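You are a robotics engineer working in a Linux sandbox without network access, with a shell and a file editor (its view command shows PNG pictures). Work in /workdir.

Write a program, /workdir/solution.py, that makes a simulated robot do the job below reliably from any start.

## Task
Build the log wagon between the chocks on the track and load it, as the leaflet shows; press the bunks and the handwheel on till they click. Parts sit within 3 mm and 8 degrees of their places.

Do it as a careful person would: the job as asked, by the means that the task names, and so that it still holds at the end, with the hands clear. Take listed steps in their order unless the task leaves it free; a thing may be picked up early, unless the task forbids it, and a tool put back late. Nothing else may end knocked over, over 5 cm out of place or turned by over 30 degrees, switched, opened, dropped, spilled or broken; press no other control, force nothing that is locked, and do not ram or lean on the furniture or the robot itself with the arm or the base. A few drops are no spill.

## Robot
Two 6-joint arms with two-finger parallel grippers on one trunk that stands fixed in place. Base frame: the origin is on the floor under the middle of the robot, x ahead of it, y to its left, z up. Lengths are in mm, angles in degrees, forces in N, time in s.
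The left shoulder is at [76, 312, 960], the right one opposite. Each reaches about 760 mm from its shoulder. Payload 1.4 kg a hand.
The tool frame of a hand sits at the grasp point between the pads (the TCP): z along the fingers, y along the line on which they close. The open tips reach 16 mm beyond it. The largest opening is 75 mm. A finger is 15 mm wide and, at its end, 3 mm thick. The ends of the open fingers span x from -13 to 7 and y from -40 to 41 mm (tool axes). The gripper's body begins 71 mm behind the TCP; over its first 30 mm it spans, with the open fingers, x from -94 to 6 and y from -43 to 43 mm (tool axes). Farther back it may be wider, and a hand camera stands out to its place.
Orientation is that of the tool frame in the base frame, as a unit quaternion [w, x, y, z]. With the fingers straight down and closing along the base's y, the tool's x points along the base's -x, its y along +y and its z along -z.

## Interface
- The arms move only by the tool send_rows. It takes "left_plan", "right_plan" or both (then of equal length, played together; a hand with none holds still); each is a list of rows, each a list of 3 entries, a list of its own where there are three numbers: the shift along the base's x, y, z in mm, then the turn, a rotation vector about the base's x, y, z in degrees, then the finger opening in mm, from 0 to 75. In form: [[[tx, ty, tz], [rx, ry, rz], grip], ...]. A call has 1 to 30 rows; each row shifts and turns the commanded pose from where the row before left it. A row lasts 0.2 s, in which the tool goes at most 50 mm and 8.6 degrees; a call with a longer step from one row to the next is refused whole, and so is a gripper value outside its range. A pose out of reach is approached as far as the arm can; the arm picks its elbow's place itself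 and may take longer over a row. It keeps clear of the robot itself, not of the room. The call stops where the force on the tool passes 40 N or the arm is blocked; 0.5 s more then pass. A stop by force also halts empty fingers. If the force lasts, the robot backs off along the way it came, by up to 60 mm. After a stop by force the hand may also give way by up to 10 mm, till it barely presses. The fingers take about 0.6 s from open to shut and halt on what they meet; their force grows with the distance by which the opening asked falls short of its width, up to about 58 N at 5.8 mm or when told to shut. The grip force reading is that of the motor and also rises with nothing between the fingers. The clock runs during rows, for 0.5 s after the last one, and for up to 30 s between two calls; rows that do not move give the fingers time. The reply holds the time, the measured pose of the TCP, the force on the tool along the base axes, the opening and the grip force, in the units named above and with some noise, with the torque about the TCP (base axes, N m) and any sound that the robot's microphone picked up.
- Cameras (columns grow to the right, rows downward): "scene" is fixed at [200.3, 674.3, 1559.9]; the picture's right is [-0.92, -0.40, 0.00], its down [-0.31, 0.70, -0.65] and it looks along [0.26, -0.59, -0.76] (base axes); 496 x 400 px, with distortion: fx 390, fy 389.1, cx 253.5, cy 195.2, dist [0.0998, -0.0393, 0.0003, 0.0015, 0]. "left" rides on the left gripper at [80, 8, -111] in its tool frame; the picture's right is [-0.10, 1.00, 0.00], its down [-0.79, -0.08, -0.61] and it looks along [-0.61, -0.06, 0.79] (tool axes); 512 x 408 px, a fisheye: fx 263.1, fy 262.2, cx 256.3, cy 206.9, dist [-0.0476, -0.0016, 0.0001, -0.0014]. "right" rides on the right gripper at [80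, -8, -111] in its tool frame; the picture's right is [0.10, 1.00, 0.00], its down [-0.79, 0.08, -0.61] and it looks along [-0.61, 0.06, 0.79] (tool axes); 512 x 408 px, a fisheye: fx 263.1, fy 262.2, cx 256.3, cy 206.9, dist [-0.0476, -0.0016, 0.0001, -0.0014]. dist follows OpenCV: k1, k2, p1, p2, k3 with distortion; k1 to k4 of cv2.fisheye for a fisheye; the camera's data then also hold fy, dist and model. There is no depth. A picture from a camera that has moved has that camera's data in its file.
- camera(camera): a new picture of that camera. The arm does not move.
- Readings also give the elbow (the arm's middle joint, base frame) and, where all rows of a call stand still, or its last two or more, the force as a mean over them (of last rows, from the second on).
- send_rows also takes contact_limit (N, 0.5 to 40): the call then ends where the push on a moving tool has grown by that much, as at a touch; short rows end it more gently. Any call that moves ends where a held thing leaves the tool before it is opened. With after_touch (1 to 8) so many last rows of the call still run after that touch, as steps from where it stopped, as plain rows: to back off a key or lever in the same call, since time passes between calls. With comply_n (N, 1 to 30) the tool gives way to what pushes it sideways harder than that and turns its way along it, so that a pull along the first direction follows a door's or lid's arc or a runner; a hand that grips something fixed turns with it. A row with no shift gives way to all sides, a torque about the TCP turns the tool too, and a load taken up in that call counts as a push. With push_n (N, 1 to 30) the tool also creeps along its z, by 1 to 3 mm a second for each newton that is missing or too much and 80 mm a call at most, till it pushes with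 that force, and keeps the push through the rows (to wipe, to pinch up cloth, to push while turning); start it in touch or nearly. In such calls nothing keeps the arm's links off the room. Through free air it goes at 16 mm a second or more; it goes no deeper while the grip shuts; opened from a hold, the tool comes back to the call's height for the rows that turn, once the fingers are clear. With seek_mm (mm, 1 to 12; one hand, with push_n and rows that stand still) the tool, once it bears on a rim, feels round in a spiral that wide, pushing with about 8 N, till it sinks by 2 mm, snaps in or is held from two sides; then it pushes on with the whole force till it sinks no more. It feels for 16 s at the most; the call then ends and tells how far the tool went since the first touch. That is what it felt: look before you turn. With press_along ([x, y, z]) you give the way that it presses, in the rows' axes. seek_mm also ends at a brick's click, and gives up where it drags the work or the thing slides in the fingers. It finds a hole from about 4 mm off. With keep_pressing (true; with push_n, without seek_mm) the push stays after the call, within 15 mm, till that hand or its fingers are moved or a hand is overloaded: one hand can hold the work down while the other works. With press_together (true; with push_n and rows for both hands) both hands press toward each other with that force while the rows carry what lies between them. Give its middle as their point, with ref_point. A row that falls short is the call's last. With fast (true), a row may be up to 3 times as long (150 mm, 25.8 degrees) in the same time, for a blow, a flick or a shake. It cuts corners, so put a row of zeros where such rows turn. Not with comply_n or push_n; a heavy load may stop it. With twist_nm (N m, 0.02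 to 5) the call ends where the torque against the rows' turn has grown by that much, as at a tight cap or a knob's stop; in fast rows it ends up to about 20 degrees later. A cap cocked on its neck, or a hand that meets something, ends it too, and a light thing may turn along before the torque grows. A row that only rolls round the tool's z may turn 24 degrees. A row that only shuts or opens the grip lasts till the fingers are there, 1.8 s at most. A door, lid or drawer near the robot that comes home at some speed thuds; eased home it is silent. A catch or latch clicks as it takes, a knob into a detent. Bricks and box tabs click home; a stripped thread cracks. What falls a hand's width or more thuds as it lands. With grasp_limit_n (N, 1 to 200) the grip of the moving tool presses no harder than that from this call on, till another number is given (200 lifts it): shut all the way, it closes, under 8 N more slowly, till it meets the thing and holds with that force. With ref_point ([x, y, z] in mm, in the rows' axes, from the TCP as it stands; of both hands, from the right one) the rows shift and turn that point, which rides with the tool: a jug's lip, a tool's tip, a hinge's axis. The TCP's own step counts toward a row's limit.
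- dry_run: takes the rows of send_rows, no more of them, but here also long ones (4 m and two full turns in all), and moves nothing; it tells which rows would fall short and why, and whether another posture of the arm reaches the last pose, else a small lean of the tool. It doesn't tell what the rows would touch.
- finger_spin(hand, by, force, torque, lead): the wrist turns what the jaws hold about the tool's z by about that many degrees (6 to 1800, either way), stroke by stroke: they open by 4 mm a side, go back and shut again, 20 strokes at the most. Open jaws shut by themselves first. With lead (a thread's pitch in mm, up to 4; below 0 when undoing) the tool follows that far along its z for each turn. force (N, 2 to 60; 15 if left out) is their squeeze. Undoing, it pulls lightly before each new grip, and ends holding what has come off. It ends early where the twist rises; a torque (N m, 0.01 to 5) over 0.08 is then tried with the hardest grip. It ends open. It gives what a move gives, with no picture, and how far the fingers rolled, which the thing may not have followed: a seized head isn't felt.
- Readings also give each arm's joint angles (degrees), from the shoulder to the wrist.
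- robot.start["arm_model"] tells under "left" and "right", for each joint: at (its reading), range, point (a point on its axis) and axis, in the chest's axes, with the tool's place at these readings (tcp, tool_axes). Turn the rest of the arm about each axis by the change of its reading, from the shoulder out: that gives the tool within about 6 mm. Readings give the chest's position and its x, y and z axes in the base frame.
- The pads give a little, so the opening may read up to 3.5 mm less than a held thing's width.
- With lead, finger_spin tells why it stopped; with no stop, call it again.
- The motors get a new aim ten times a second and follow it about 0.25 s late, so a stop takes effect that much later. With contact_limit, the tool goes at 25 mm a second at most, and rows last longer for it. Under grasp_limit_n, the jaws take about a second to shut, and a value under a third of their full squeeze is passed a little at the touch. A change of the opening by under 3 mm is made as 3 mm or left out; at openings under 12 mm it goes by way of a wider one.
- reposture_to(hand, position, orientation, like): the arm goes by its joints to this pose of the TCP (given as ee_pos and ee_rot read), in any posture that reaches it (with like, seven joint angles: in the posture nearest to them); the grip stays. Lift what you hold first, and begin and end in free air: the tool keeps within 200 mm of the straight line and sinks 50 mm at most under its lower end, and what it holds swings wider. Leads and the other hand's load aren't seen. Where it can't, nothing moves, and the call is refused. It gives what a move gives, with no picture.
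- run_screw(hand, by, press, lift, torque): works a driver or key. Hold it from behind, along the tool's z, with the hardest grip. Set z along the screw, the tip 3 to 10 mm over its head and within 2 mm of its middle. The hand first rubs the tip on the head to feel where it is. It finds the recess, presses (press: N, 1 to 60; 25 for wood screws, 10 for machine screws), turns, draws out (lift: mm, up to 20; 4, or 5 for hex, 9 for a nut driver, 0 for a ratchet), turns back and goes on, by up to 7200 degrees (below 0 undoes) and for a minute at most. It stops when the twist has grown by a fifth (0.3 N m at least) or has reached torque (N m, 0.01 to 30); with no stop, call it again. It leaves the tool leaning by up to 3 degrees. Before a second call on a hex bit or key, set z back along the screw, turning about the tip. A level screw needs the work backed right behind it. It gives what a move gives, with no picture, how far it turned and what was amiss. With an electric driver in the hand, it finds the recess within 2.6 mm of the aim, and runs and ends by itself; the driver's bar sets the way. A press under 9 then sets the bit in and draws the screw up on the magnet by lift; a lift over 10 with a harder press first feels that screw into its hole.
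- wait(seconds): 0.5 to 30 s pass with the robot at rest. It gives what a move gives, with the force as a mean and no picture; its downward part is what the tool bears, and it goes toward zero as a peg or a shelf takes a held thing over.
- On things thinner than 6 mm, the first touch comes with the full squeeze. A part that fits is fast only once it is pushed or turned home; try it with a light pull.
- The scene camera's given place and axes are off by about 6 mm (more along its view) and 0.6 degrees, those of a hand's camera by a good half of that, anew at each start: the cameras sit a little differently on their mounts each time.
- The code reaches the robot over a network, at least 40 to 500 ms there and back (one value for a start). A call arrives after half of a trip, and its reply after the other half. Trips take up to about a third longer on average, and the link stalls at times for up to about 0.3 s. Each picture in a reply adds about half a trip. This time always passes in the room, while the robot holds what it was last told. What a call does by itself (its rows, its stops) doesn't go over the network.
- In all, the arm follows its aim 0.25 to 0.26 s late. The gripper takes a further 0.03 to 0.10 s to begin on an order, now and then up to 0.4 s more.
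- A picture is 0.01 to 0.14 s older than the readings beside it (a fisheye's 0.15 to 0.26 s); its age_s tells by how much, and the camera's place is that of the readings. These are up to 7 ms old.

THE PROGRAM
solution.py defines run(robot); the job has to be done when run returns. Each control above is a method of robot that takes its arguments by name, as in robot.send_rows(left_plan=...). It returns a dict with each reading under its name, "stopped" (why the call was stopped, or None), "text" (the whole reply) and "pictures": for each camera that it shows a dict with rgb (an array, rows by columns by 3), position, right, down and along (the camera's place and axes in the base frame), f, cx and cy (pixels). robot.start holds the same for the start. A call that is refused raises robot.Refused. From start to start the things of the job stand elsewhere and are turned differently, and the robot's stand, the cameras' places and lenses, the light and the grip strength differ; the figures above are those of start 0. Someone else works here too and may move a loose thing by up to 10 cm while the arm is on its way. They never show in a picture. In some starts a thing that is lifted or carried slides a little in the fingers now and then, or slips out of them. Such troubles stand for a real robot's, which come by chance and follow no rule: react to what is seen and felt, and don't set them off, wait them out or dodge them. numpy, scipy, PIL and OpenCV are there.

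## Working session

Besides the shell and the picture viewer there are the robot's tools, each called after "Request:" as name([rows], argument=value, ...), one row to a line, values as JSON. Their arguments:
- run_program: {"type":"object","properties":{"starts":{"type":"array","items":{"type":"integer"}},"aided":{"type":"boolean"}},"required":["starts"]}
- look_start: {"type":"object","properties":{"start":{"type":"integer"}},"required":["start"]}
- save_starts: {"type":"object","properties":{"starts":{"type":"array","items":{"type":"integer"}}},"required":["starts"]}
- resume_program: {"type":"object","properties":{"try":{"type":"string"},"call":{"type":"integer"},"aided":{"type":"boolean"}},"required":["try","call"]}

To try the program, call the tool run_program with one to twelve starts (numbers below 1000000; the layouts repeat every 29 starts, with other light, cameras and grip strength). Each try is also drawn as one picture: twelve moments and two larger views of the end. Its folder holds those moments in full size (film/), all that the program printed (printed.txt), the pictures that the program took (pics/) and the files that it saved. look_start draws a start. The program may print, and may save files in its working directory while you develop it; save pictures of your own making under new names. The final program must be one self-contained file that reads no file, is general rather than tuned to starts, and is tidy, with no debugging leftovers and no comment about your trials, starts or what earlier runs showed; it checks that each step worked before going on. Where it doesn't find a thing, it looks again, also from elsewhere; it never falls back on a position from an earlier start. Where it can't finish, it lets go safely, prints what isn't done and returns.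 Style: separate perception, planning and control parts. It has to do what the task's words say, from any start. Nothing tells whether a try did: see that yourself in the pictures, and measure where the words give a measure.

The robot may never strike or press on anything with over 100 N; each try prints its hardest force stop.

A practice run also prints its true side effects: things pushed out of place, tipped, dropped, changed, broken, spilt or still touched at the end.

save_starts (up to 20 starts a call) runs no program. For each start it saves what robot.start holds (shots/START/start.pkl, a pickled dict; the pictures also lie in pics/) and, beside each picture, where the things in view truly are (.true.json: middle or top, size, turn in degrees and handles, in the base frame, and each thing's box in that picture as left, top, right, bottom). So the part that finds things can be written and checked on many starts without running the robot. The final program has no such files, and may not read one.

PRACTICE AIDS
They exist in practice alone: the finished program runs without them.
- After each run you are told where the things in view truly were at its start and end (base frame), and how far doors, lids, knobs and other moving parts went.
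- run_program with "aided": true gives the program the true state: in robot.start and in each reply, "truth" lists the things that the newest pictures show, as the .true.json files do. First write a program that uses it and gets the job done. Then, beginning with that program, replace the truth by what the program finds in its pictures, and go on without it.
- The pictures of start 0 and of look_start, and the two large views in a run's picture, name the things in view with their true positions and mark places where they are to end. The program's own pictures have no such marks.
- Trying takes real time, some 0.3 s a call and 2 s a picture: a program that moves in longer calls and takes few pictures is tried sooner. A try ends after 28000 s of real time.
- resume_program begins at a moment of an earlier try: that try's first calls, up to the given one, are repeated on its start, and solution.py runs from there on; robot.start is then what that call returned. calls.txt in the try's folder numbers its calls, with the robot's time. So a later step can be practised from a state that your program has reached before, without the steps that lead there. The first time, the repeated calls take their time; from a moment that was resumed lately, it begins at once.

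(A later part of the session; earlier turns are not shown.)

Request:
run_program(starts=[29,32,38,39,53,55,36,37,40,41,43,44])

```text
start 29: the program ran to its end; ended at 2006 s after 1109 calls; force stops 0; side effects: none; picture: runs/059_start29/film.png
truly, at the start (base frame, mm): wheelset middle [405.0, -97.0, 764.0], turned -116.0 degrees; wheelset middle [468.0, -175.0, 768.0], turned -89.0 degrees; wagon frame middle [511.0, 404.0, 785.0], turned 5.0 degrees; knuckle coupler middle [551.0, 319.0, 756.0], turned -85.0 degrees; knuckle coupler middle [700.0, 369.0, 748.0], turned 62.0 degrees; stake middle [398.0, 305.0, 783.0], turned -85.0 degrees; stake middle [434.0, 308.0, 783.0], turned -85.0 degrees; stake middle [471.0, 311.0, 783.0], turned -85.0 degrees; stake middle [508.0, 315.0, 783.0], turned -85.0 degrees; log middle [664.0, -186.0, 765.0], turned -89.0 degrees; log middle [608.0, -187.0, 765.0], turned -89.0 degrees; log middle [552.0, -187.0, 765.0], turned -89.0 degrees; log bunk middle [469.0, -229.0, 757.0], turned -89.0 degrees; log bunk middle [433.0, -271.0, 757.0], turned -93.0 degrees; brake handwheel middle [751.0, 352.0, 748.0], turned -46.0 degrees; wagon frame board middle [515.0, 364.0, 752.0], turned -85.0 degrees
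truly, at the end (base frame, mm): wheelset middle [585.0, 152.0, 784.0], turned -90.0 degrees; wheelset middle [585.0, 48.0, 784.0], turned -90.0 degrees; wagon frame middle [585.0, 100.0, 810.0], turned -90.0 degrees; knuckle coupler middle [586.0, 226.0, 803.0], turned 90.0 degrees; knuckle coupler middle [584.0, -26.0, 803.0], turned -90.0 degrees; stake middle [621.0, 152.0, 850.0], turned -42.0 degrees; stake middle [549.0, 49.0, 850.0], turned -73.0 degrees; stake middle [550.0, 152.0, 850.0], turned -143.0 degrees; stake middle [620.0, 47.0, 850.0], turned -124.0 degrees; log middle [586.0, 101.0, 870.0], turned 90.0 degrees; log middle [570.0, 103.0, 845.0], turned -89.0 degrees; log middle [601.0, 99.0, 845.0], turned 90.0 degrees; log bunk middle [585.0, 48.0, 823.0], turned -91.0 degrees; log bunk middle [585.0, 152.0, 823.0], turned 90.0 degrees; brake handwheel middle [558.0, 2.0, 845.0], turned -57.0 degrees; wagon frame board middle [515.0, 363.0, 752.0], turned -85.0 degrees
CRASH  File "solution.py", line 2810, in build
    self.fill()
   
calls 1109 cpu 260

start 32: the program ran to its end; ended at 2080 s after 1156 calls; force stops 0; side effects: none; picture: runs/059_start32/film.png
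truly, at the start (base frame, mm): wheelset middle [393.0, -135.0, 764.0], turned 67.0 degrees; wheelset middle [462.0, -210.0, 768.0], turned -88.0 degrees; wagon frame middle [527.0, 367.0, 785.0], turned -2.0 degrees; knuckle coupler middle [573.0, 291.0, 756.0], turned 164.0 degrees; knuckle coupler middle [786.0, 347.0, 748.0], turned 69.0 degrees; stake middle [401.0, 284.0, 783.0], turned -92.0 degrees; stake middle [438.0, 283.0, 783.0], turned -92.0 degrees; stake middle [475.0, 281.0, 783.0], turned -92.0 degrees; stake middle [512.0, 280.0, 783.0], turned -92.0 degrees; log middle [658.0, -217.0, 765.0], turned -88.0 degrees; log middle [604.0, -289.0, 765.0], turned 90.0 degrees; log middle [546.0, -221.0, 765.0], turned -88.0 degrees; log bunk middle [464.0, -264.0, 757.0], turned -88.0 degrees; log bunk middle [431.0, -349.0, 755.0], turned 168.0 degrees; brake handwheel middle [700.0, 243.0, 748.0], turned -175.0 degrees; wagon frame board middle [525.0, 327.0, 752.0], turned -92.0 degrees
truly, at the end (base frame, mm): wheelset middle [586.0, 102.0, 784.0], turned 90.0 degrees; wheelset middle [585.0, -2.0, 784.0], turned -90.0 degrees; wagon frame middle [585.0, 50.0, 810.0], turned 90.0 degrees; knuckle coupler middle [587.0, 176.0, 803.0], turned 90.0 degrees; knuckle coupler middle [577.0, -91.0, 758.0], turned 90.0 degrees; stake middle [512.0, 280.0, 783.0], turned -92.0 degrees; log middle [658.0, -217.0, 765.0], turned -88.0 degrees; log middle [604.0, -289.0, 765.0], turned 90.0 degrees; log middle [546.0, -221.0, 765.0], turned -88.0 degrees; log bunk middle [585.0, -2.0, 823.0], turned -91.0 degrees; log bunk middle [586.0, 102.0, 823.0], turned 90.0 degrees; brake handwheel middle [567.0, -49.0, 824.0], turned 121.0 degrees; wagon frame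 board middle [525.0, 327.0, 752.0], turned -92.0 degrees; wheel and log board middle [544.0, -221.0, 748.0], turned -88.0 degrees; yellow duster middle [654.0, -463.0, 765.0], its own corners [[638.0, -499.0, 743.0], [530.0, -480.0, 747.0], [612.0, -467.0, 794.0], [772.0, -499.0, 744.0]], 27% lying open
Not done: handwheel, far stake of the right bunk, far stake of the lef
calls 1156 cpu 350

start 38: the program ran to its end; ended at 1724 s after 1039 calls; force stops 0; side effects: none; picture: runs/059_start38/film.png
truly, at the start (base frame, mm): wheelset middle [358.0, -148.0, 768.0], turned 90.0 degrees; wheelset middle [298.0, -240.0, 764.0], turned 66.0 degrees; wagon frame middle [429.0, 346.0, 785.0], turned 3.0 degrees; knuckle coupler middle [464.0, 260.0, 756.0], turned -87.0 degrees; knuckle coupler middle [714.0, 256.0, 748.0], turned 78.0 degrees; stake middle [311.0, 253.0, 783.0], turned -87.0 degrees; stake middle [348.0, 254.0, 783.0], turned -87.0 degrees; stake middle [385.0, 256.0, 783.0], turned -87.0 degrees; stake middle [422.0, 258.0, 783.0], turned -87.0 degrees; log middle [558.0, -257.0, 765.0], turned -92.0 degrees; log middle [502.0, -255.0, 765.0], turned -92.0 degrees; log middle [446.0, -254.0, 765.0], turned -92.0 degrees; log bunk middle [361.0, -291.0, 757.0], turned -92.0 degrees; log bunk middle [359.0, -339.0, 757.0], turned -92.0 degrees; brake handwheel middle [531.0, 237.0, 756.0], turned 178.0 degrees; chocked track middle [485.0, 50.0, 758.0], turned -90.0 degrees
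truly, at the end (base frame, mm): wheelset middle [486.0, 102.0, 784.0], turned 90.0 degrees; wheelset middle [485.0, -2.0, 784.0], turned 90.0 degrees; wagon frame middle [486.0, 50.0, 810.0], turned -90.0 degrees; knuckle coupler middle [487.0, 176.0, 803.0], turned 90.0 degrees; knuckle coupler middle [485.0, -76.0, 803.0], turned -90.0 degrees; stake middle [449.0, 102.0, 850.0], turned -134.0 degrees; stake middle [449.0, -2.0, 850.0], turned 134.0 degrees; stake middle [521.0, -3.0, 850.0], turned -47.0 degrees; stake middle [522.0, 103.0, 850.0], turned -135.0 degrees; log middle [502.0, 50.0, 845.0], turned -90.0 degrees; log middle [485.0, 51.0, 869.0], turned -90.0 degrees; log middle [468.0, 51.0, 845.0], turned 90.0 degrees; log bunk middle [486.0, -2.0, 823.0], turned -91.0 degrees; log bunk middle [486.0, 102.0, 823.0], turned -89.0 degrees; brake handwheel middle [459.0, -48.0, 845.0], turned -159.0 degrees; wagon frame board middle [431.0, 306.0, 752.0], turned -87.0 degrees
The wagon is built and loaded.
calls 1039 cpu 227

start 39: the program ran to its end; ended at 1941 s after 1280 calls; force stops 0; side effects: none; picture: runs/059_start39/film.png
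truly, at the start (base frame, mm): wheelset middle [468.0, -58.0, 764.0], turned -158.0 degrees; wheelset middle [458.0, -162.0, 768.0], turned -94.0 degrees; wagon frame middle [534.0, 418.0, 785.0], turned -6.0 degrees; knuckle coupler middle [556.0, 327.0, 756.0], turned -96.0 degrees; knuckle coupler middle [622.0, 309.0, 756.0], turned 129.0 degrees; stake middle [403.0, 344.0, 783.0], turned -96.0 degrees; stake middle [440.0, 340.0, 783.0], turned -96.0 degrees; stake middle [477.0, 336.0, 783.0], turned -96.0 degrees; stake middle [514.0, 332.0, 783.0], turned -96.0 degrees; log middle [652.0, -189.0, 765.0], turned -94.0 degrees; log middle [597.0, -185.0, 765.0], turned -94.0 degrees; log middle [541.0, -181.0, 765.0], turned -94.0 degrees; log bunk middle [377.0, -110.0, 751.0], turned 171.0 degrees; log bunk middle [451.0, -263.0, 757.0], turned -94.0 degrees; brake handwheel middle [791.0, 355.0, 748.0], turned 89.0 degrees; wagon frame board middle [530.0, 378.0, 752.0], turned -96.0 degrees
truly, at the end (base frame, mm): wheelset middle [585.0, 152.0, 784.0], turned -90.0 degrees; wheelset middle [586.0, 48.0, 784.0], turned -90.0 degrees; wagon frame middle [586.0, 100.0, 810.0], turned -90.0 degrees; knuckle coupler middle [587.0, -26.0, 803.0], turned -90.0 degrees; knuckle coupler middle [586.0, 226.0, 803.0], turned 90.0 degrees; stake middle [550.0, 152.0, 850.0], turned -82.0 degrees; stake middle [621.0, 152.0, 850.0], turned -174.0 degrees; stake middle [550.0, 48.0, 850.0], turned -59.0 degrees; stake middle [622.0, 48.0, 850.0], turned -98.0 degrees; log middle [585.0, 100.0, 870.0], turned -90.0 degrees; log middle [569.0, 102.0, 845.0], turned -90.0 degrees; log middle [600.0, 101.0, 845.0], turned 90.0 degrees; log bunk middle [587.0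, 48.0, 823.0], turned -90.0 degrees; log bunk middle [586.0, 152.0, 823.0], turned -90.0 degrees; brake handwheel middle [561.0, 2.0, 845.0], turned -169.0 degrees; wagon frame board middle [531.0, 378.0, 752.0], turned -96.0 degrees
The wagon is built and loaded.
calls 1280 cpu 295

start 53: the program ran to its end; ended at 2056 s after 1225 calls; force stops 0; side effects: none; picture: runs/059_start53/film.png
truly, at the start (base frame, mm): wheelset middle [417.0, -25.0, 764.0], turned -129.0 degrees; wheelset middle [447.0, -132.0, 768.0], turned -86.0 degrees; wagon frame middle [526.0, 453.0, 785.0], turned 0.0 degrees; knuckle coupler middle [557.0, 365.0, 756.0], turned -90.0 degrees; knuckle coupler middle [776.0, 391.0, 748.0], turned -51.0 degrees; stake middle [403.0, 366.0, 783.0], turned -90.0 degrees; stake middle [440.0, 365.0, 783.0], turned -90.0 degrees; stake middle [477.0, 365.0, 783.0], turned -90.0 degrees; stake middle [514.0, 365.0, 783.0], turned -90.0 degrees; log middle [644.0, -132.0, 765.0], turned -86.0 degrees; log middle [588.0, -136.0, 765.0], turned -86.0 degrees; log middle [532.0, -140.0, 765.0], turned -86.0 degrees; log bunk middle [451.0, -186.0, 757.0], turned -86.0 degrees; log bunk middle [454.0, -234.0, 757.0], turned -86.0 degrees; brake handwheel middle [702.0, 370.0, 748.0], turned -144.0 degrees; wheel and log board middle [530.0, -140.0, 748.0], turned -86.0 degrees
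truly, at the end (base frame, mm): wheelset middle [586.0, 202.0, 784.0], turned -91.0 degrees; wheelset middle [585.0, 98.0, 784.0], turned -91.0 degrees; wagon frame middle [585.0, 150.0, 810.0], turned -91.0 degrees; knuckle coupler middle [587.0, 276.0, 803.0], turned 89.0 degrees; knuckle coupler middle [584.0, 24.0, 803.0], turned -91.0 degrees; stake middle [550.0, 99.0, 851.0], turned -142.0 degrees; stake middle [568.0, 121.0, 783.0], turned 157.0 degrees; stake middle [551.0, 202.0, 850.0], turned -166.0 degrees; stake middle [620.0, 97.0, 851.0], turned -76.0 degrees; log middle [644.0, -132.0, 765.0], turned -86.0 degrees; log middle [588.0, -136.0, 765.0], turned -86.0 degrees; log middle [532.0, -140.0, 765.0], turned -86.0 degrees; log bunk middle [585.0, 98.0, 824.0], turned -91.0 degrees; log bunk middle [586.0, 202.0, 823.0], turned 89.0 degrees; brake handwheel middle [558.0, 52.0, 845.0], turned -140.0 degrees; wagon frame board middle [526.0, 413.0, 752.0], turned -90.0 degrees
CRASH  File "solution.py", line 2810, in build
    self.fill()
   
calls 1225 cpu 424

start 55: the program ran to its end; ended at 2013 s after 835 calls; force stops 0; side effects: none; picture: runs/059_start55/film.png
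truly, at the start (base frame, mm): wheelset middle [289.0, -186.0, 768.0], turned -127.0 degrees; wheelset middle [313.0, -261.0, 768.0], turned -90.0 degrees; wagon frame middle [386.0, 319.0, 785.0], turned 2.0 degrees; knuckle coupler middle [420.0, 233.0, 756.0], turned -88.0 degrees; knuckle coupler middle [539.0, 226.0, 754.0], turned -22.0 degrees; stake middle [266.0, 227.0, 783.0], turned -88.0 degrees; stake middle [303.0, 228.0, 783.0], turned -88.0 degrees; stake middle [340.0, 230.0, 783.0], turned -88.0 degrees; stake middle [377.0, 231.0, 783.0], turned -88.0 degrees; log middle [509.0, -275.0, 765.0], turned -90.0 degrees; log middle [453.0, -275.0, 765.0], turned -90.0 degrees; log middle [397.0, -275.0, 765.0], turned -90.0 degrees; log bunk middle [329.0, -379.0, 757.0], turned -4.0 degrees; log bunk middle [239.0, -386.0, 751.0], turned -173.0 degrees; brake handwheel middle [592.0, 203.0, 748.0], turned -94.0 degrees; chocked track middle [435.0, 0.0, 758.0], turned -90.0 degrees
truly, at the end (base frame, mm): wheelset middle [434.0, -53.0, 784.0], turned -90.0 degrees; wheelset middle [434.0, 51.0, 784.0], turned -90.0 degrees; wagon frame middle [434.0, -1.0, 810.0], turned -90.0 degrees; knuckle coupler middle [349.0, 124.0, 751.0], turned 66.0 degrees; knuckle coupler middle [235.0, 24.0, 748.0], turned 31.0 degrees; stake middle [266.0, 227.0, 783.0], turned -88.0 degrees; stake middle [303.0, 228.0, 783.0], turned -88.0 degrees; stake middle [340.0, 230.0, 783.0], turned -88.0 degrees; stake middle [377.0, 231.0, 783.0], turned -88.0 degrees; log middle [509.0, -275.0, 765.0], turned -90.0 degrees; log middle [453.0, -275.0, 765.0], turned -90.0 degrees; log middle [397.0, -275.0, 765.0], turned -90.0 degrees; log bunk middle [329.0, -379.0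, 757.0], turned -4.0 degrees; log bunk middle [239.0, -386.0, 751.0], turned -173.0 degrees; brake handwheel middle [592.0, 203.0, 748.0], turned -94.0 degrees; wheel and log board middle [395.0, -275.0, 748.0], turned -90.0 degrees
Not done: left coupler, right coupler, left bunk, right bunk, handwhee
calls 835 cpu 440

start 36: the program ran to its end; ended at 1299 s after 518 calls; force stops 0; side effects: none; picture: runs/059_start36/film.png
truly, at the start (base frame, mm): wheelset middle [455.0, -58.0, 768.0], turned -93.0 degrees; wheelset middle [466.0, -119.0, 768.0], turned -88.0 degrees; wagon frame middle [545.0, 455.0, 785.0], turned 0.0 degrees; knuckle coupler middle [574.0, 341.0, 756.0], turned -118.0 degrees; knuckle coupler middle [798.0, 365.0, 748.0], turned -78.0 degrees; stake middle [423.0, 367.0, 783.0], turned -90.0 degrees; stake middle [460.0, 367.0, 783.0], turned -90.0 degrees; stake middle [497.0, 367.0, 783.0], turned -90.0 degrees; stake middle [534.0, 367.0, 783.0], turned -90.0 degrees; log middle [647.0, -142.0, 765.0], turned -93.0 degrees; log middle [591.0, -140.0, 765.0], turned -93.0 degrees; log middle [535.0, -137.0, 765.0], turned -93.0 degrees; log bunk middle [450.0, -174.0, 757.0], turned -93.0 degrees; log bunk middle [448.0, -222.0, 757.0], turned -93.0 degrees; brake handwheel middle [631.0, 375.0, 756.0], turned 55.0 degrees; wheel and log board middle [533.0, -137.0, 748.0], turned -93.0 degrees
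truly, at the end (base frame, mm): wheelset middle [585.0, 202.0, 784.0], turned -90.0 degrees; wheelset middle [586.0, 98.0, 784.0], turned 90.0 degrees; wagon frame middle [585.0, 150.0, 810.0], turned -90.0 degrees; knuckle coupler middle [444.0, 126.0, 748.0], turned 66.0 degrees; knuckle coupler middle [798.0, 365.0, 748.0], turned -78.0 degrees; stake middle [423.0, 367.0, 783.0], turned -90.0 degrees; stake middle [460.0, 367.0, 783.0], turned -90.0 degrees; stake middle [497.0, 367.0, 783.0], turned -90.0 degrees; stake middle [534.0, 367.0, 783.0], turned -90.0 degrees; log middle [647.0, -143.0, 765.0], turned -92.0 degrees; log middle [591.0, -140.0, 765.0], turned -92.0 degrees; log middle [535.0, -138.0, 765.0], turned -92.0 degrees; log bunk middle [450.0, -174.0, 757.0], turned -93.0 degrees; log bunk middle [448.0, -222.0, 757.0], turned -93.0 degrees; brake handwheel middle [631.0, 375.0, 756.0], turned 55.0 degrees; wagon frame board middle [545.0, 415.0, 752.0], turned -90.0 degrees
Not done: left coupler, right coupler, left bunk, right bunk, handwhee
calls 518 cpu 347

start 37: the program ran to its end; ended at 1605 s after 1065 calls; force stops 0; side effects: none; picture: runs/059_start37/film.png
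truly, at the start (base frame, mm): wheelset middle [384.0, -173.0, 768.0], turned -34.0 degrees; wheelset middle [411.0, -254.0, 768.0], turned -93.0 degrees; wagon frame middle [478.0, 315.0, 785.0], turned 0.0 degrees; knuckle coupler middle [510.0, 227.0, 756.0], turned -90.0 degrees; knuckle coupler middle [763.0, 221.0, 748.0], turned -70.0 degrees; stake middle [356.0, 227.0, 783.0], turned -90.0 degrees; stake middle [393.0, 227.0, 783.0], turned -90.0 degrees; stake middle [430.0, 227.0, 783.0], turned -90.0 degrees; stake middle [467.0, 227.0, 783.0], turned -90.0 degrees; log middle [606.0, -278.0, 765.0], turned -93.0 degrees; log middle [550.0, -275.0, 765.0], turned -93.0 degrees; log middle [494.0, -272.0, 765.0], turned -93.0 degrees; log bunk middle [408.0, -308.0, 757.0], turned -93.0 degrees; log bunk middle [368.0, -389.0, 751.0], turned -97.0 degrees; brake handwheel middle [694.0, 248.0, 748.0], turned 66.0 degrees; wagon frame board middle [478.0, 275.0, 752.0], turned -90.0 degrees
truly, at the end (base frame, mm): wheelset middle [535.0, 52.0, 784.0], turned -89.0 degrees; wheelset middle [536.0, -52.0, 784.0], turned -90.0 degrees; wagon frame middle [536.0, 0.0, 810.0], turned -89.0 degrees; knuckle coupler middle [534.0, 126.0, 803.0], turned 91.0 degrees; knuckle coupler middle [538.0, -126.0, 803.0], turned -89.0 degrees; stake middle [500.0, 51.0, 850.0], turned -137.0 degrees; stake middle [571.0, -51.0, 850.0], turned -69.0 degrees; stake middle [501.0, -53.0, 850.0], turned -88.0 degrees; stake middle [570.0, 53.0, 850.0], turned -22.0 degrees; log middle [535.0, 0.0, 871.0], turned -89.0 degrees; log middle [550.0, -1.0, 845.0], turned -89.0 degrees; log middle [520.0, 1.0, 845.0], turned -89.0 degrees; log bunk middle [535.0, 52.0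, 823.0], turned -89.0 degrees; log bunk middle [537.0, -52.0, 823.0], turned -89.0 degrees; brake handwheel middle [511.0, -98.0, 845.0], turned -7.0 degrees; wagon frame board middle [479.0, 275.0, 752.0], turned -90.0 degrees
The wagon is built and loaded.
calls 1065 cpu 232

start 40: the program ran to its end; ended at 2510 s after 1249 calls; force stops 0; side effects: none; picture: runs/059_start40/film.png
truly, at the start (base frame, mm): wheelset middle [397.0, -181.0, 764.0], turned -73.0 degrees; wheelset middle [412.0, -270.0, 764.0], turned 106.0 degrees; wagon frame middle [528.0, 364.0, 785.0], turned -8.0 degrees; knuckle coupler middle [442.0, 260.0, 756.0], turned 175.0 degrees; knuckle coupler middle [763.0, 291.0, 748.0], turned -74.0 degrees; stake middle [395.0, 294.0, 783.0], turned -98.0 degrees; stake middle [432.0, 289.0, 783.0], turned -98.0 degrees; stake middle [468.0, 284.0, 783.0], turned -98.0 degrees; stake middle [505.0, 279.0, 783.0], turned -98.0 degrees; log middle [665.0, -234.0, 765.0], turned -87.0 degrees; log middle [609.0, -237.0, 765.0], turned -87.0 degrees; log middle [553.0, -240.0, 765.0], turned -87.0 degrees; log bunk middle [450.0, -101.0, 749.0], turned -83.0 degrees; log bunk middle [473.0, -332.0, 757.0], turned -87.0 degrees; brake handwheel middle [701.0, 314.0, 748.0], turned -105.0 degrees; wheel and log board middle [551.0, -240.0, 748.0], turned -87.0 degrees
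truly, at the end (base frame, mm): wheelset middle [585.0, -2.0, 784.0], turned -90.0 degrees; wheelset middle [585.0, 102.0, 784.0], turned -90.0 degrees; wagon frame middle [585.0, 50.0, 810.0], turned -90.0 degrees; knuckle coupler middle [585.0, 176.0, 803.0], turned 90.0 degrees; knuckle coupler middle [584.0, -76.0, 803.0], turned -90.0 degrees; stake middle [549.0, -2.0, 850.0], turned 170.0 degrees; stake middle [620.0, 102.0, 850.0], turned 92.0 degrees; stake middle [620.0, -3.0, 850.0], turned -125.0 degrees; stake middle [550.0, 102.0, 850.0], turned -140.0 degrees; log middle [585.0, 50.0, 871.0], turned -90.0 degrees; log middle [570.0, 50.0, 845.0], turned 90.0 degrees; log middle [600.0, 49.0, 845.0], turned -90.0 degrees; log bunk middle [585.0, 102.0, 823.0], turned -90.0 degrees; log bunk middle [584.0, -2.0, 823.0], turned -90.0 degrees; brake handwheel middle [558.0, -48.0, 845.0], turned -146.0 degrees; wagon frame board middle [523.0, 325.0, 752.0], turned -98.0 degrees
The wagon is built and loaded.
calls 1249 cpu 290

start 41: the program ran to its end; ended at 1749 s after 1125 calls; force stops 0; side effects: none; picture: runs/059_start41/film.png
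truly, at the start (base frame, mm): wheelset middle [300.0, -108.0, 764.0], turned 79.0 degrees; wheelset middle [350.0, -179.0, 768.0], turned -93.0 degrees; wagon frame middle [445.0, 405.0, 785.0], turned 0.0 degrees; knuckle coupler middle [477.0, 318.0, 756.0], turned -90.0 degrees; knuckle coupler middle [709.0, 284.0, 748.0], turned 65.0 degrees; stake middle [323.0, 317.0, 783.0], turned -90.0 degrees; stake middle [360.0, 317.0, 783.0], turned -90.0 degrees; stake middle [397.0, 317.0, 783.0], turned -90.0 degrees; stake middle [434.0, 317.0, 783.0], turned -90.0 degrees; log middle [545.0, -205.0, 765.0], turned -93.0 degrees; log middle [489.0, -201.0, 765.0], turned -93.0 degrees; log middle [433.0, -198.0, 765.0], turned -93.0 degrees; log bunk middle [347.0, -233.0, 757.0], turned -93.0 degrees; log bunk middle [344.0, -281.0, 757.0], turned -93.0 degrees; brake handwheel middle [654.0, 329.0, 748.0], turned 120.0 degrees; wagon frame board middle [445.0, 365.0, 752.0], turned -90.0 degrees
truly, at the end (base frame, mm): wheelset middle [486.0, 48.0, 784.0], turned -90.0 degrees; wheelset middle [486.0, 152.0, 784.0], turned -90.0 degrees; wagon frame middle [486.0, 100.0, 810.0], turned -89.0 degrees; knuckle coupler middle [484.0, 226.0, 803.0], turned 91.0 degrees; knuckle coupler middle [487.0, -26.0, 803.0], turned -90.0 degrees; stake middle [521.0, 48.0, 850.0], turned -81.0 degrees; stake middle [520.0, 152.0, 850.0], turned 170.0 degrees; stake middle [451.0, 47.0, 850.0], turned -161.0 degrees; stake middle [450.0, 152.0, 850.0], turned 69.0 degrees; log middle [501.0, 101.0, 845.0], turned -89.0 degrees; log middle [486.0, 100.0, 870.0], turned -89.0 degrees; log middle [471.0, 100.0, 845.0], turned -89.0 degrees; log bunk middle [486.0, 48.0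, 823.0], turned -89.0 degrees; log bunk middle [485.0, 152.0, 823.0], turned -90.0 degrees; brake handwheel middle [461.0, 2.0, 845.0], turned 61.0 degrees; wagon frame board middle [446.0, 365.0, 752.0], turned -90.0 degrees
The wagon is built and loaded.
calls 1125 cpu 259

start 43: the program ran to its end; ended at 1783 s after 1223 calls; force stops 0; side effects: none; picture: runs/059_start43/film.png
truly, at the start (base frame, mm): wheelset middle [394.0, 2.0, 764.0], turned 47.0 degrees; wheelset middle [386.0, -96.0, 768.0], turned -127.0 degrees; wagon frame middle [495.0, 455.0, 785.0], turned 0.0 degrees; knuckle coupler middle [502.0, 335.0, 756.0], turned 177.0 degrees; knuckle coupler middle [763.0, 411.0, 748.0], turned -2.0 degrees; stake middle [373.0, 367.0, 783.0], turned -90.0 degrees; stake middle [410.0, 367.0, 783.0], turned -90.0 degrees; stake middle [447.0, 367.0, 783.0], turned -90.0 degrees; stake middle [484.0, 367.0, 783.0], turned -90.0 degrees; log middle [603.0, -119.0, 765.0], turned -88.0 degrees; log middle [547.0, -120.0, 765.0], turned -88.0 degrees; log middle [492.0, -122.0, 765.0], turned -88.0 degrees; log bunk middle [409.0, -164.0, 757.0], turned -88.0 degrees; log bunk middle [389.0, -245.0, 755.0], turned -177.0 degrees; brake handwheel middle [598.0, 388.0, 756.0], turned 75.0 degrees; wheel and log board middle [489.0, -122.0, 748.0], turned -88.0 degrees
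truly, at the end (base frame, mm): wheelset middle [536.0, 202.0, 784.0], turned 90.0 degrees; wheelset middle [535.0, 99.0, 784.0], turned -90.0 degrees; wagon frame middle [536.0, 151.0, 810.0], turned -90.0 degrees; knuckle coupler middle [536.0, 276.0, 803.0], turned 90.0 degrees; knuckle coupler middle [535.0, 25.0, 803.0], turned -90.0 degrees; stake middle [571.0, 98.0, 850.0], turned -172.0 degrees; stake middle [500.0, 203.0, 850.0], turned 161.0 degrees; stake middle [499.0, 99.0, 850.0], turned 176.0 degrees; stake middle [571.0, 203.0, 850.0], turned 110.0 degrees; log middle [535.0, 150.0, 869.0], turned 90.0 degrees; log middle [519.0, 171.0, 845.0], turned -90.0 degrees; log middle [552.0, 155.0, 845.0], turned -90.0 degrees; log bunk middle [536.0, 99.0, 823.0], turned -90.0 degrees; log bunk middle [536.0, 203.0, 823.0], turned -90.0 degrees; brake handwheel middle [510.0, 53.0, 845.0], turned 57.0 degrees; wagon frame board middle [496.0, 415.0, 752.0], turned -90.0 degrees
CRASH  File "solution.py", line 2810, in build
    self.fill()
   
calls 1223 cpu 283

start 44: the program ran to its end; ended at 1694 s after 1036 calls; force stops 0; side effects: none; picture: runs/059_start44/film.png
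truly, at the start (base frame, mm): wheelset middle [289.0, -5.0, 764.0], turned -138.0 degrees; wheelset middle [363.0, -111.0, 768.0], turned -90.0 degrees; wagon frame middle [418.0, 469.0, 785.0], turned -3.0 degrees; knuckle coupler middle [446.0, 380.0, 756.0], turned -93.0 degrees; knuckle coupler middle [519.0, 392.0, 756.0], turned 172.0 degrees; stake middle [292.0, 387.0, 783.0], turned -93.0 degrees; stake middle [329.0, 385.0, 783.0], turned -93.0 degrees; stake middle [366.0, 383.0, 783.0], turned -93.0 degrees; stake middle [403.0, 382.0, 783.0], turned -93.0 degrees; log middle [559.0, -125.0, 765.0], turned -90.0 degrees; log middle [503.0, -125.0, 765.0], turned -90.0 degrees; log middle [447.0, -125.0, 765.0], turned -90.0 degrees; log bunk middle [363.0, -165.0, 757.0], turned -90.0 degrees; log bunk middle [339.0, -245.0, 756.0], turned -22.0 degrees; brake handwheel middle [726.0, 409.0, 748.0], turned 170.0 degrees; chocked track middle [485.0, 150.0, 758.0], turned -90.0 degrees
truly, at the end (base frame, mm): wheelset middle [485.0, 202.0, 784.0], turned -90.0 degrees; wheelset middle [485.0, 98.0, 784.0], turned -90.0 degrees; wagon frame middle [486.0, 151.0, 810.0], turned -90.0 degrees; knuckle coupler middle [486.0, 25.0, 803.0], turned -90.0 degrees; knuckle coupler middle [485.0, 277.0, 803.0], turned 90.0 degrees; stake middle [521.0, 99.0, 850.0], turned -5.0 degrees; stake middle [449.0, 99.0, 850.0], turned -18.0 degrees; stake middle [450.0, 203.0, 850.0], turned -170.0 degrees; stake middle [520.0, 203.0, 850.0], turned -112.0 degrees; log middle [485.0, 151.0, 870.0], turned 90.0 degrees; log middle [469.0, 150.0, 845.0], turned -90.0 degrees; log middle [501.0, 151.0, 845.0], turned -90.0 degrees; log bunk middle [486.0, 99.0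, 823.0], turned -90.0 degrees; log bunk middle [485.0, 203.0, 823.0], turned 90.0 degrees; brake handwheel middle [460.0, 53.0, 845.0], turned 160.0 degrees; wagon frame board middle [416.0, 429.0, 752.0], turned -93.0 degrees
The wagon is built and loaded.
calls 1036 cpu 359
```

```bash
cd /workdir; for s in 29 32 53 55 36 43; do echo "=== $s"; grep -E "RESULT|SNAPPED|RAKED|PRINT|Error" runs/059_start$s/log.txt | cut -c1-130 | uniq | awk '{k=$3 $4 $5 $6 $7 $8 $9; if(k!=p)print; p=k}' | tail -32; done
```

```text
=== 29
[124 52s]    run RESULT left wheelset [-0.56  0.08  0.8 ] 0.5
[169 59s]    run RESULT right wheelset [-0.08  0.16  0.16] 1.1
[221 76s]    run RESULT frame [-0.44 -0.21  0.55] 0.2
[262 86s]    run RESULT left coupler [-0.08  0.24 -1.35] 7.1
[396 116s]    run RESULT right coupler [-0.08 -0.1  -0.07] 1.2
[477 127s]    run RESULT left bunk [-0.02 -0.37  0.51] 0.2
[531 133s]    run RESULT right bunk [-0.05  0.24  0.18] 0.6
[612 147s]    run RESULT handwheel [0.53 0.36 0.95] 0.5
[654 149s]    run SNAPPED handwheel [ 1.03 -0.43  0.69] 0.7
[702 157s]    run RESULT far stake of the right bunk [ 0.13  0.11 -0.86] 0.2
[768 166s]    run RESULT far stake of the left bunk [-0.39 -0.13 -0.49] 0.4
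[819 177s]    run RESULT near stake of the right bunk [-0.05 -0.35 -0.68] 0.1
[880 186s]    run RESULT near stake of the left bunk [ 0.03 -0.18 -0.43] 0.5
[955 197s]    run RESULT far log [ 1.06  1.06 -0.14] 0.6
[1013 209s]    run RESULT near log [-2.9   0.26  0.21] 0.8
[1089 230s]    run RESULT top log [-0.31  0.38 -0.32] 0.8
[1108 236s] PRINT near log: no hand has room to put it in
    if DBG.n>2000 or DBG.__dict__.get('troubles',0)>11: raise RuntimeError('dev cap')
RuntimeError: dev cap
[1109 260s] PRINT CRASH  File "solution.py", line 2810, in build
    if DBG.n>2000 or DBG.__dict__.get('troubles',0)>11: raise RuntimeError('dev cap')
RuntimeError: dev cap
[1109 260s] PRINT calls 1109 cpu 260
=== 32
[103 56s]    run RESULT left wheelset [ 0.41 -0.03  0.83] 0.6
[146 64s]    run RESULT right wheelset [-0.53  0.12  0.26] 0.6
[232 89s]    run RESULT frame [ 0.59 -1.02  0.73] 0.4
[310 107s]    run RESULT left coupler [-0.    0.25 -0.49] 1.9
[345 110s] PRINT right coupler: the coupler is not where it was
[379 116s]    run RESULT borrowed stake [-0.66 -0.54 -0.14] 0.6
[447 133s]    rake RAKED [727.32 311.27 747.57] r 668
[480 138s]    run RESULT borrowed stake [-1.32 -0.09  0.14] 0.6
[586 163s]    run RESULT right coupler [-0.    0.51 -0.69] 1.8
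[662 171s]    run RESULT left bunk [-0.01  0.13  0.26] 0.3
[718 177s]    run RESULT right bunk [0.19 0.13 0.39] 0.5
[775 190s]    run RESULT handwheel [ 0.28 -7.2  -1.69] 3.2
[835 206s] PRINT handwheel: the handwheel is not where it was
[867 233s] PRINT handwheel: no free way for the right arm
[1035 298s] PRINT handwheel: the handwheel is not where it was
[1156 350s] PRINT Not done: handwheel, far stake of the right bunk, far stake of the left bunk, near stake of the right bunk, near
[1156 350s] PRINT calls 1156 cpu 350
=== 53
[103 63s]    run RESULT left wheelset [ 0.42 -0.31 -0.11] 1.4
[146 70s]    run RESULT right wheelset [-0.43  0.04  0.16] 1.4
[237 96s]    run RESULT frame [ 0.77 -0.11  0.3 ] 0.1
[345 125s]    run RESULT left coupler [-0.38  0.84  0.21] 7.8
[430 139s]    rake RAKED [720.54 299.64 747.33] r 658
[474 144s]    run RESULT borrowed stake [ 0.33 -0.23 -0.05] 0.5
[545 170s]    run RESULT right coupler [-0.37  0.07 -0.16] 7.1
[623 179s]    run RESULT left bunk [-0.11 -0.    0.33] 0.1
[726 190s]    run RESULT right bunk [0.05 0.38 0.14] 0.6
[781 204s]    run RESULT handwheel [-0.17 -0.11  1.32] 0.1
[820 206s]    run SNAPPED handwheel [ 0.51 -0.79  0.46] 0.5
[881 216s]    run RESULT far stake of the right bunk [ 0.17 -0.26 -0.96] 0.7
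[982 234s]    run RESULT far stake of the left bunk [-0.17 -0.28 -0.96] 0.9
[1028 243s] PRINT near stake of the right bunk: the stake is not where it was
[1221 387s]    run RESULT near stake of the right bunk [-0.29 -0.15 -0.09] 0.9
[1221 390s] PRINT near stake of the left bunk: there is no way to take a stake
    if DBG.n>2000 or DBG.__dict__.get('troubles',0)>11: raise RuntimeError('dev cap')
RuntimeError: dev cap
[1225 424s] PRINT CRASH  File "solution.py", line 2810, in build
    if DBG.n>2000 or DBG.__dict__.get('troubles',0)>11: raise RuntimeError('dev cap')
RuntimeError: dev cap
[1225 424s] PRINT calls 1225 cpu 424
=== 55
[171 60s]    run RESULT left wheelset [-0.59 -0.14  0.8 ] 0.6
[186 62s] PRINT right wheelset: the right arm was stopped: stopped in row 3 (right hand): the held thing left the tool; the comman
[247 73s]    run RESULT right wheelset [ 0.69  1.06 -0.62] 0.5
[302 92s] PRINT frame: the frame is not where it was
[539 286s] PRINT left coupler: the coupler is not where it was
[629 326s]    run RESULT frame [-0.03 -0.67  0.21] 0.5
[683 340s] PRINT left coupler: the coupler is not where it was
[800 410s] PRINT left coupler: the left arm was stopped: out of reach
[805 417s] PRINT left coupler: the coupler is not where it was
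[835 440s] PRINT Not done: left coupler, right coupler, left bunk, right bunk, handwheel, far stake of the right bunk, far stake o
[835 440s] PRINT calls 835 cpu 440
=== 36
[99 61s]    run RESULT left wheelset [ 0.39  0.19 -0.14] 1.2
[114 63s] PRINT right wheelset: the left arm was stopped: stopped in row 13 (left hand): the held thing left the tool; the command
[277 272s]    run RESULT right wheelset [-0.4  -0.42  0.53] 0.6
[341 292s]    run RESULT frame [ 0.38 -0.34  0.36] 0.3
[353 297s] PRINT left coupler: the fingers shut to 0 mm on the coupler
[476 327s] PRINT left coupler: the left arm was stopped: stopped in row 7 (left hand): the held thing left the tool; the commanded
[492 336s] PRINT left coupler: the fingers shut to 0 mm on the coupler
[518 347s] PRINT Not done: left coupler, right coupler, left bunk, right bunk, handwheel, far stake of the right bunk, far stake o
[518 347s] PRINT calls 518 cpu 347
=== 43
[99 46s]    run RESULT left wheelset [ 0.54 -0.26  0.65] 0.5
[143 54s]    run RESULT right wheelset [-0.52 -0.52  0.59] 0.7
[215 81s]    run RESULT frame [-0.33 -0.58  0.62] 0.9
[321 105s]    run RESULT left coupler [-0.4  -0.46  0.11] 0.3
[405 116s]    rake RAKED [702.56 369.57 748.13] r 644
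[437 121s]    run RESULT borrowed stake [ 0.35 -0.2  -0.83] 0.3
[524 145s]    run RESULT right coupler [-0.46  0.37 -0.02] 4.9
[599 154s]    run RESULT left bunk [-0.06  0.01  0.26] 0.2
[658 162s]    run RESULT right bunk [-0.23  0.43  0.13] 0.5
[719 172s]    run RESULT handwheel [-0.1  -0.62  1.51] 0.8
[755 175s]    run SNAPPED handwheel [ 0.66 -0.64  0.51] 1.4
[804 182s]    run RESULT far stake of the right bunk [ 0.39  0.46 -0.53] 0.4
[874 192s]    run RESULT far stake of the left bunk [ 0.09  0.08 -0.76] 0.2
[954 204s]    run RESULT near stake of the right bunk [-0.16  0.11 -0.47] 0.3
[1014 214s]    run RESULT near stake of the left bunk [ 0.03 -0.24 -0.55] 0.3
[1065 224s]    run RESULT far log [-0.14  1.14 -0.16] 0.4
[1118 240s]    run RESULT near log [-1.18 -0.76 -0.47] 0.8
[1209 254s]    run RESULT top log [ 0.72 -0.26 -1.15] 0.1
[1215 256s] PRINT last look: the log is not where it was
[1222 259s] PRINT far log: no hand has room to put it in
    if DBG.n>2000 or DBG.__dict__.get('troubles',0)>11: raise RuntimeError('dev cap')
RuntimeError: dev cap
[1223 283s] PRINT CRASH  File "solution.py", line 2810, in build
    if DBG.n>2000 or DBG.__dict__.get('troubles',0)>11: raise RuntimeError('dev cap')
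RuntimeError: dev cap
[1223 283s] PRINT calls 1223 cpu 283
```

```bash
cd /workdir && for s in 38 39 37 40 41 44; do echo "=== $s"; grep -E "SNAPPED|RAKED|PRINT|Error" runs/059_start$s/log.txt | cut -c1-130 | tail -12; done
```

```text
=== 38
[575 145s]    run SNAPPED handwheel [ 0.44 -0.86  0.83] 0.9
[1012 222s] PRINT last look: the stake is not where it was
[1039 227s] PRINT The wagon is built and loaded.
[1039 227s] PRINT calls 1039 cpu 227
=== 39
[306 106s] PRINT right coupler: the coupler is not where it was
[595 170s]    rake RAKED [735.93 300.37 749.65] r 674
[831 211s]    run SNAPPED handwheel [ 0.16 -0.51  0.86] 0.6
[1076 252s] PRINT far log: the left arm was stopped: stopped in row 15 (left hand): the held thing left the tool; the commanded po
[1280 295s] PRINT The wagon is built and loaded.
[1280 295s] PRINT calls 1280 cpu 295
=== 37
[320 94s]    rake RAKED [731.94 268.   747.65] r 672
[595 141s] PRINT handwheel: the handwheel is not where it was
[693 160s]    run SNAPPED handwheel [ 0.86 -0.64  0.71] 1.6
[1065 232s] PRINT The wagon is built and loaded.
[1065 232s] PRINT calls 1065 cpu 232
=== 40
[359 112s]    rake RAKED [707.36 258.41 747.64] r 647
[703 175s] PRINT handwheel: the handwheel is not where it was
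[850 211s]    run SNAPPED handwheel [ 0.3  -0.67  0.76] 0.4
[1249 290s] PRINT The wagon is built and loaded.
[1249 290s] PRINT calls 1249 cpu 290
=== 41
[640 172s]    run SNAPPED handwheel [ 0.48 -0.48  0.4 ] 1.6
[1125 259s] PRINT The wagon is built and loaded.
[1125 259s] PRINT calls 1125 cpu 259
=== 44
[116 51s] PRINT right wheelset: the left arm was stopped: stopped in row 5 (left hand): the held thing left the tool; the commande
[233 86s] PRINT left coupler: the coupler is not where it was
[566 151s]    run SNAPPED handwheel [0.04 0.28 0.2 ] 0.1
[807 196s] PRINT near log: the right arm was stopped: stopped in row 6 (right hand): the held thing left the tool; the commanded p
[830 262s] PRINT near log: the right arm was stopped: stopped in row 13 (right hand): the held thing left the tool; the commanded 
[954 346s] PRINT top log: the left arm was stopped: stopped in row 6 (left hand): the held thing left the tool; the commanded pose
[1036 359s] PRINT The wagon is built and loaded.
[1036 359s] PRINT calls 1036 cpu 359
```

```bash
cd /workdir && cat dev/lg.sh; W=190 dev/lg.sh 059_start43 1014 1222 | tail -120
```

```text
#!/bin/bash
# lg.sh RUN FROM TO [all]
if [ -z "$4" ]; then F='look \|own moved\|refine\|glide\|checkpoint\|withdraw'; else F='checkpoint\|withdraw'; fi
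awk -F'[][ ]' -v a=$2 -v b=$3 '$2>=a && $2<=b' /workdir/runs/$1/log.txt | grep -v "$F" | sed -E 's/(left|right) joints allow a turn about the tool.s z of: \[[^]]*\]//; s/; the commanded pose is now the measured one//; s/ +/ /g; s/^\[([0-9]+) [0-9]+s\]/\1/' | cut -c1-${W:-170}
1014 (track) 0.53/189 0.60/195 sup 0.57 [539.99 149.02 741.28]
1014 run RESULT near stake of the left bunk [ 0.03 -0.24 -0.55] 0.3
1014 PLAN far log [ 495.57 -122.9 765.36] left cost 1.6 take [ 0.17 -0.5 -0.85] 46 put [ 0.14 -0.5 -0.85] 38 stage None 1.1s
1018 (track) 0.00/0 sup 0.00 [539.99 149.02 741.28]
1021 (track) 0.00/0 sup 0.00 [539.99 149.02 741.28]
1027 (track) 0.00/0 sup 0.00 [539.99 149.02 741.28]
1029 (track) 0.00/0 sup 0.00 [539.99 149.02 741.28]
1029 take opening 28.6
1034 (track) 0.42/58 0.65/433 sup 0.63 [540.05 149.07 741.3 ]
1038 (track) 0.30/72 0.66/428 sup 0.61 [540.03 149.15 741.33]
1045 align [-0.27 -0.06 11.72] 0.3
1051 (track) 0.28/91 0.65/430 sup 0.59 [540.04 149.24 741.35]
1051 lower 6.5 [1.36 0.41 7.46] 0.5 [0.2 0.3 0.7]
1061 (track) 0.30/85 0.66/430 sup 0.60 [540.06 149.28 741.4 ]
1061 lower 2 [ 0.01 -1.15 0.37] 0.6 [ 1.7 -0.5 3.6]
1063 let_go [ 0.7 0.3 -2. ]
1065 (track) 0.35/76 0.67/430 sup 0.63 [540.08 149.31 741.43]
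1065 run RESULT far log [-0.14 1.14 -0.16] 0.4
1065 PLAN near log [ 550.94 -122.14 766.7 ] right cost 4.9 take [ 0.04 0.48 -0.87] 46 put [ 0.56 0.5 -0.66] 38 stage None 5.9s
1079 take opening 28.5
1084 (track) 0.62/123 0.58/451 sup 0.59 [540.1 149.29 741.53]
1088 (track) 0.58/118 0.58/450 sup 0.59 [540.07 149.24 741.58]
1101 align [0.39 0.15 8.45] 0.3
1107 (track) 0.55/132 0.58/443 sup 0.58 [540.12 149.21 741.65]
1107 lower 6.5 [ 0.49 -0.35 4.94] 0.7 [-1.5 -1. -0.5]
1114 (track) 0.57/130 0.60/435 sup 0.60 [540.08 149.14 741.68]
1114 lower 2 [-0.59 0.04 1.76] 1.0 [-0.5 -1.6 1.5]
1116 let_go [ 4.7 5. -1.1]
1118 (track) 0.51/193 0.58/435 sup 0.56 [540.13 149.13 741.75]
1118 run RESULT near log [-1.18 -0.76 -0.47] 0.8
1118 PLAN top log [ 606.49 -120.59 766.88] right cost 1.3 take [ 0.18 0.5 -0.85] 46 put [-0.43 0.25 -0.87] 42 stage [339.19 58.93 756.62] 1.6s
1134 take opening 28.6
1137 (track) 0.00/0 sup 0.00 [540.13 149.13 741.75]
1139 (track) 0.00/0 sup 0.00 [540.13 149.13 741.75]
1148 let_go [ 1.1 0.8 -2. ]
1149 (track) 0.00/0 sup 0.00 [540.13 149.13 741.75]
1149 set_down None
1149 PLAN top log [331.77 62.55 757.08] left cost 0.3 take [ 0.01 -0. -1. ] 46 put [ 0.18 -0. -0.98] 38 stage None 0.2s
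1163 (track) 0.56/244 sup 0.56 [540.14 149.12 741.77]
1165 take opening 28.6
1170 (track) 0.68/119 0.54/355 sup 0.58 [540.11 149.15 741.71]
1173 (track) 0.70/128 0.54/350 sup 0.59 [540.08 149.18 741.64]
1183 (track) 0.64/123 0.56/347 sup 0.59 [540.05 149.19 741.59]
1192 align [-0.55 0.14 11.11] 0.5
1201 (track) 0.63/115 0.57/345 sup 0.59 [540.05 149.23 741.55]
1201 lower 6.5 [0.64 0.21 5.16] 0.2 [0.4 0.6 1.1]
1205 (track) 0.69/114 0.56/346 sup 0.60 [540.04 149.26 741.51]
1205 lower 2 [ 0.51 -0.85 2.44] 0.2 [1.2 0.1 0.3]
1207 let_go [ 0.7 0.4 -1.4]
1209 (track) 0.67/126 0.56/344 sup 0.60 [540.06 149.28 741.47]
1209 run RESULT top log [ 0.72 -0.26 -1.15] 0.1
1215 (track) 0.57/379 0.62/183 sup 0.59 [540. 149.19 741.46]
1215 PRINT last look: the log is not where it was
1222 search [557.32 153.38 843.17]
1222 PRINT far log: no hand has room to put it in
1222 PRINT far log: no hand has room to put it in
1222 PRINT far log: no hand has room to put it in
1222 PRINT far log: no hand has room to put it in
1222 PRINT far log: no hand has room to put it in
1222 PRINT far log: no hand has room to put it in
1222 PRINT far log: no hand has room to put it in
1222 PRINT far log: no hand has room to put it in
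1222 PRINT far log: no hand has room to put it in
1222 PRINT far log: no hand has room to put it in
1222 PRINT far log: no hand has room to put it in
```

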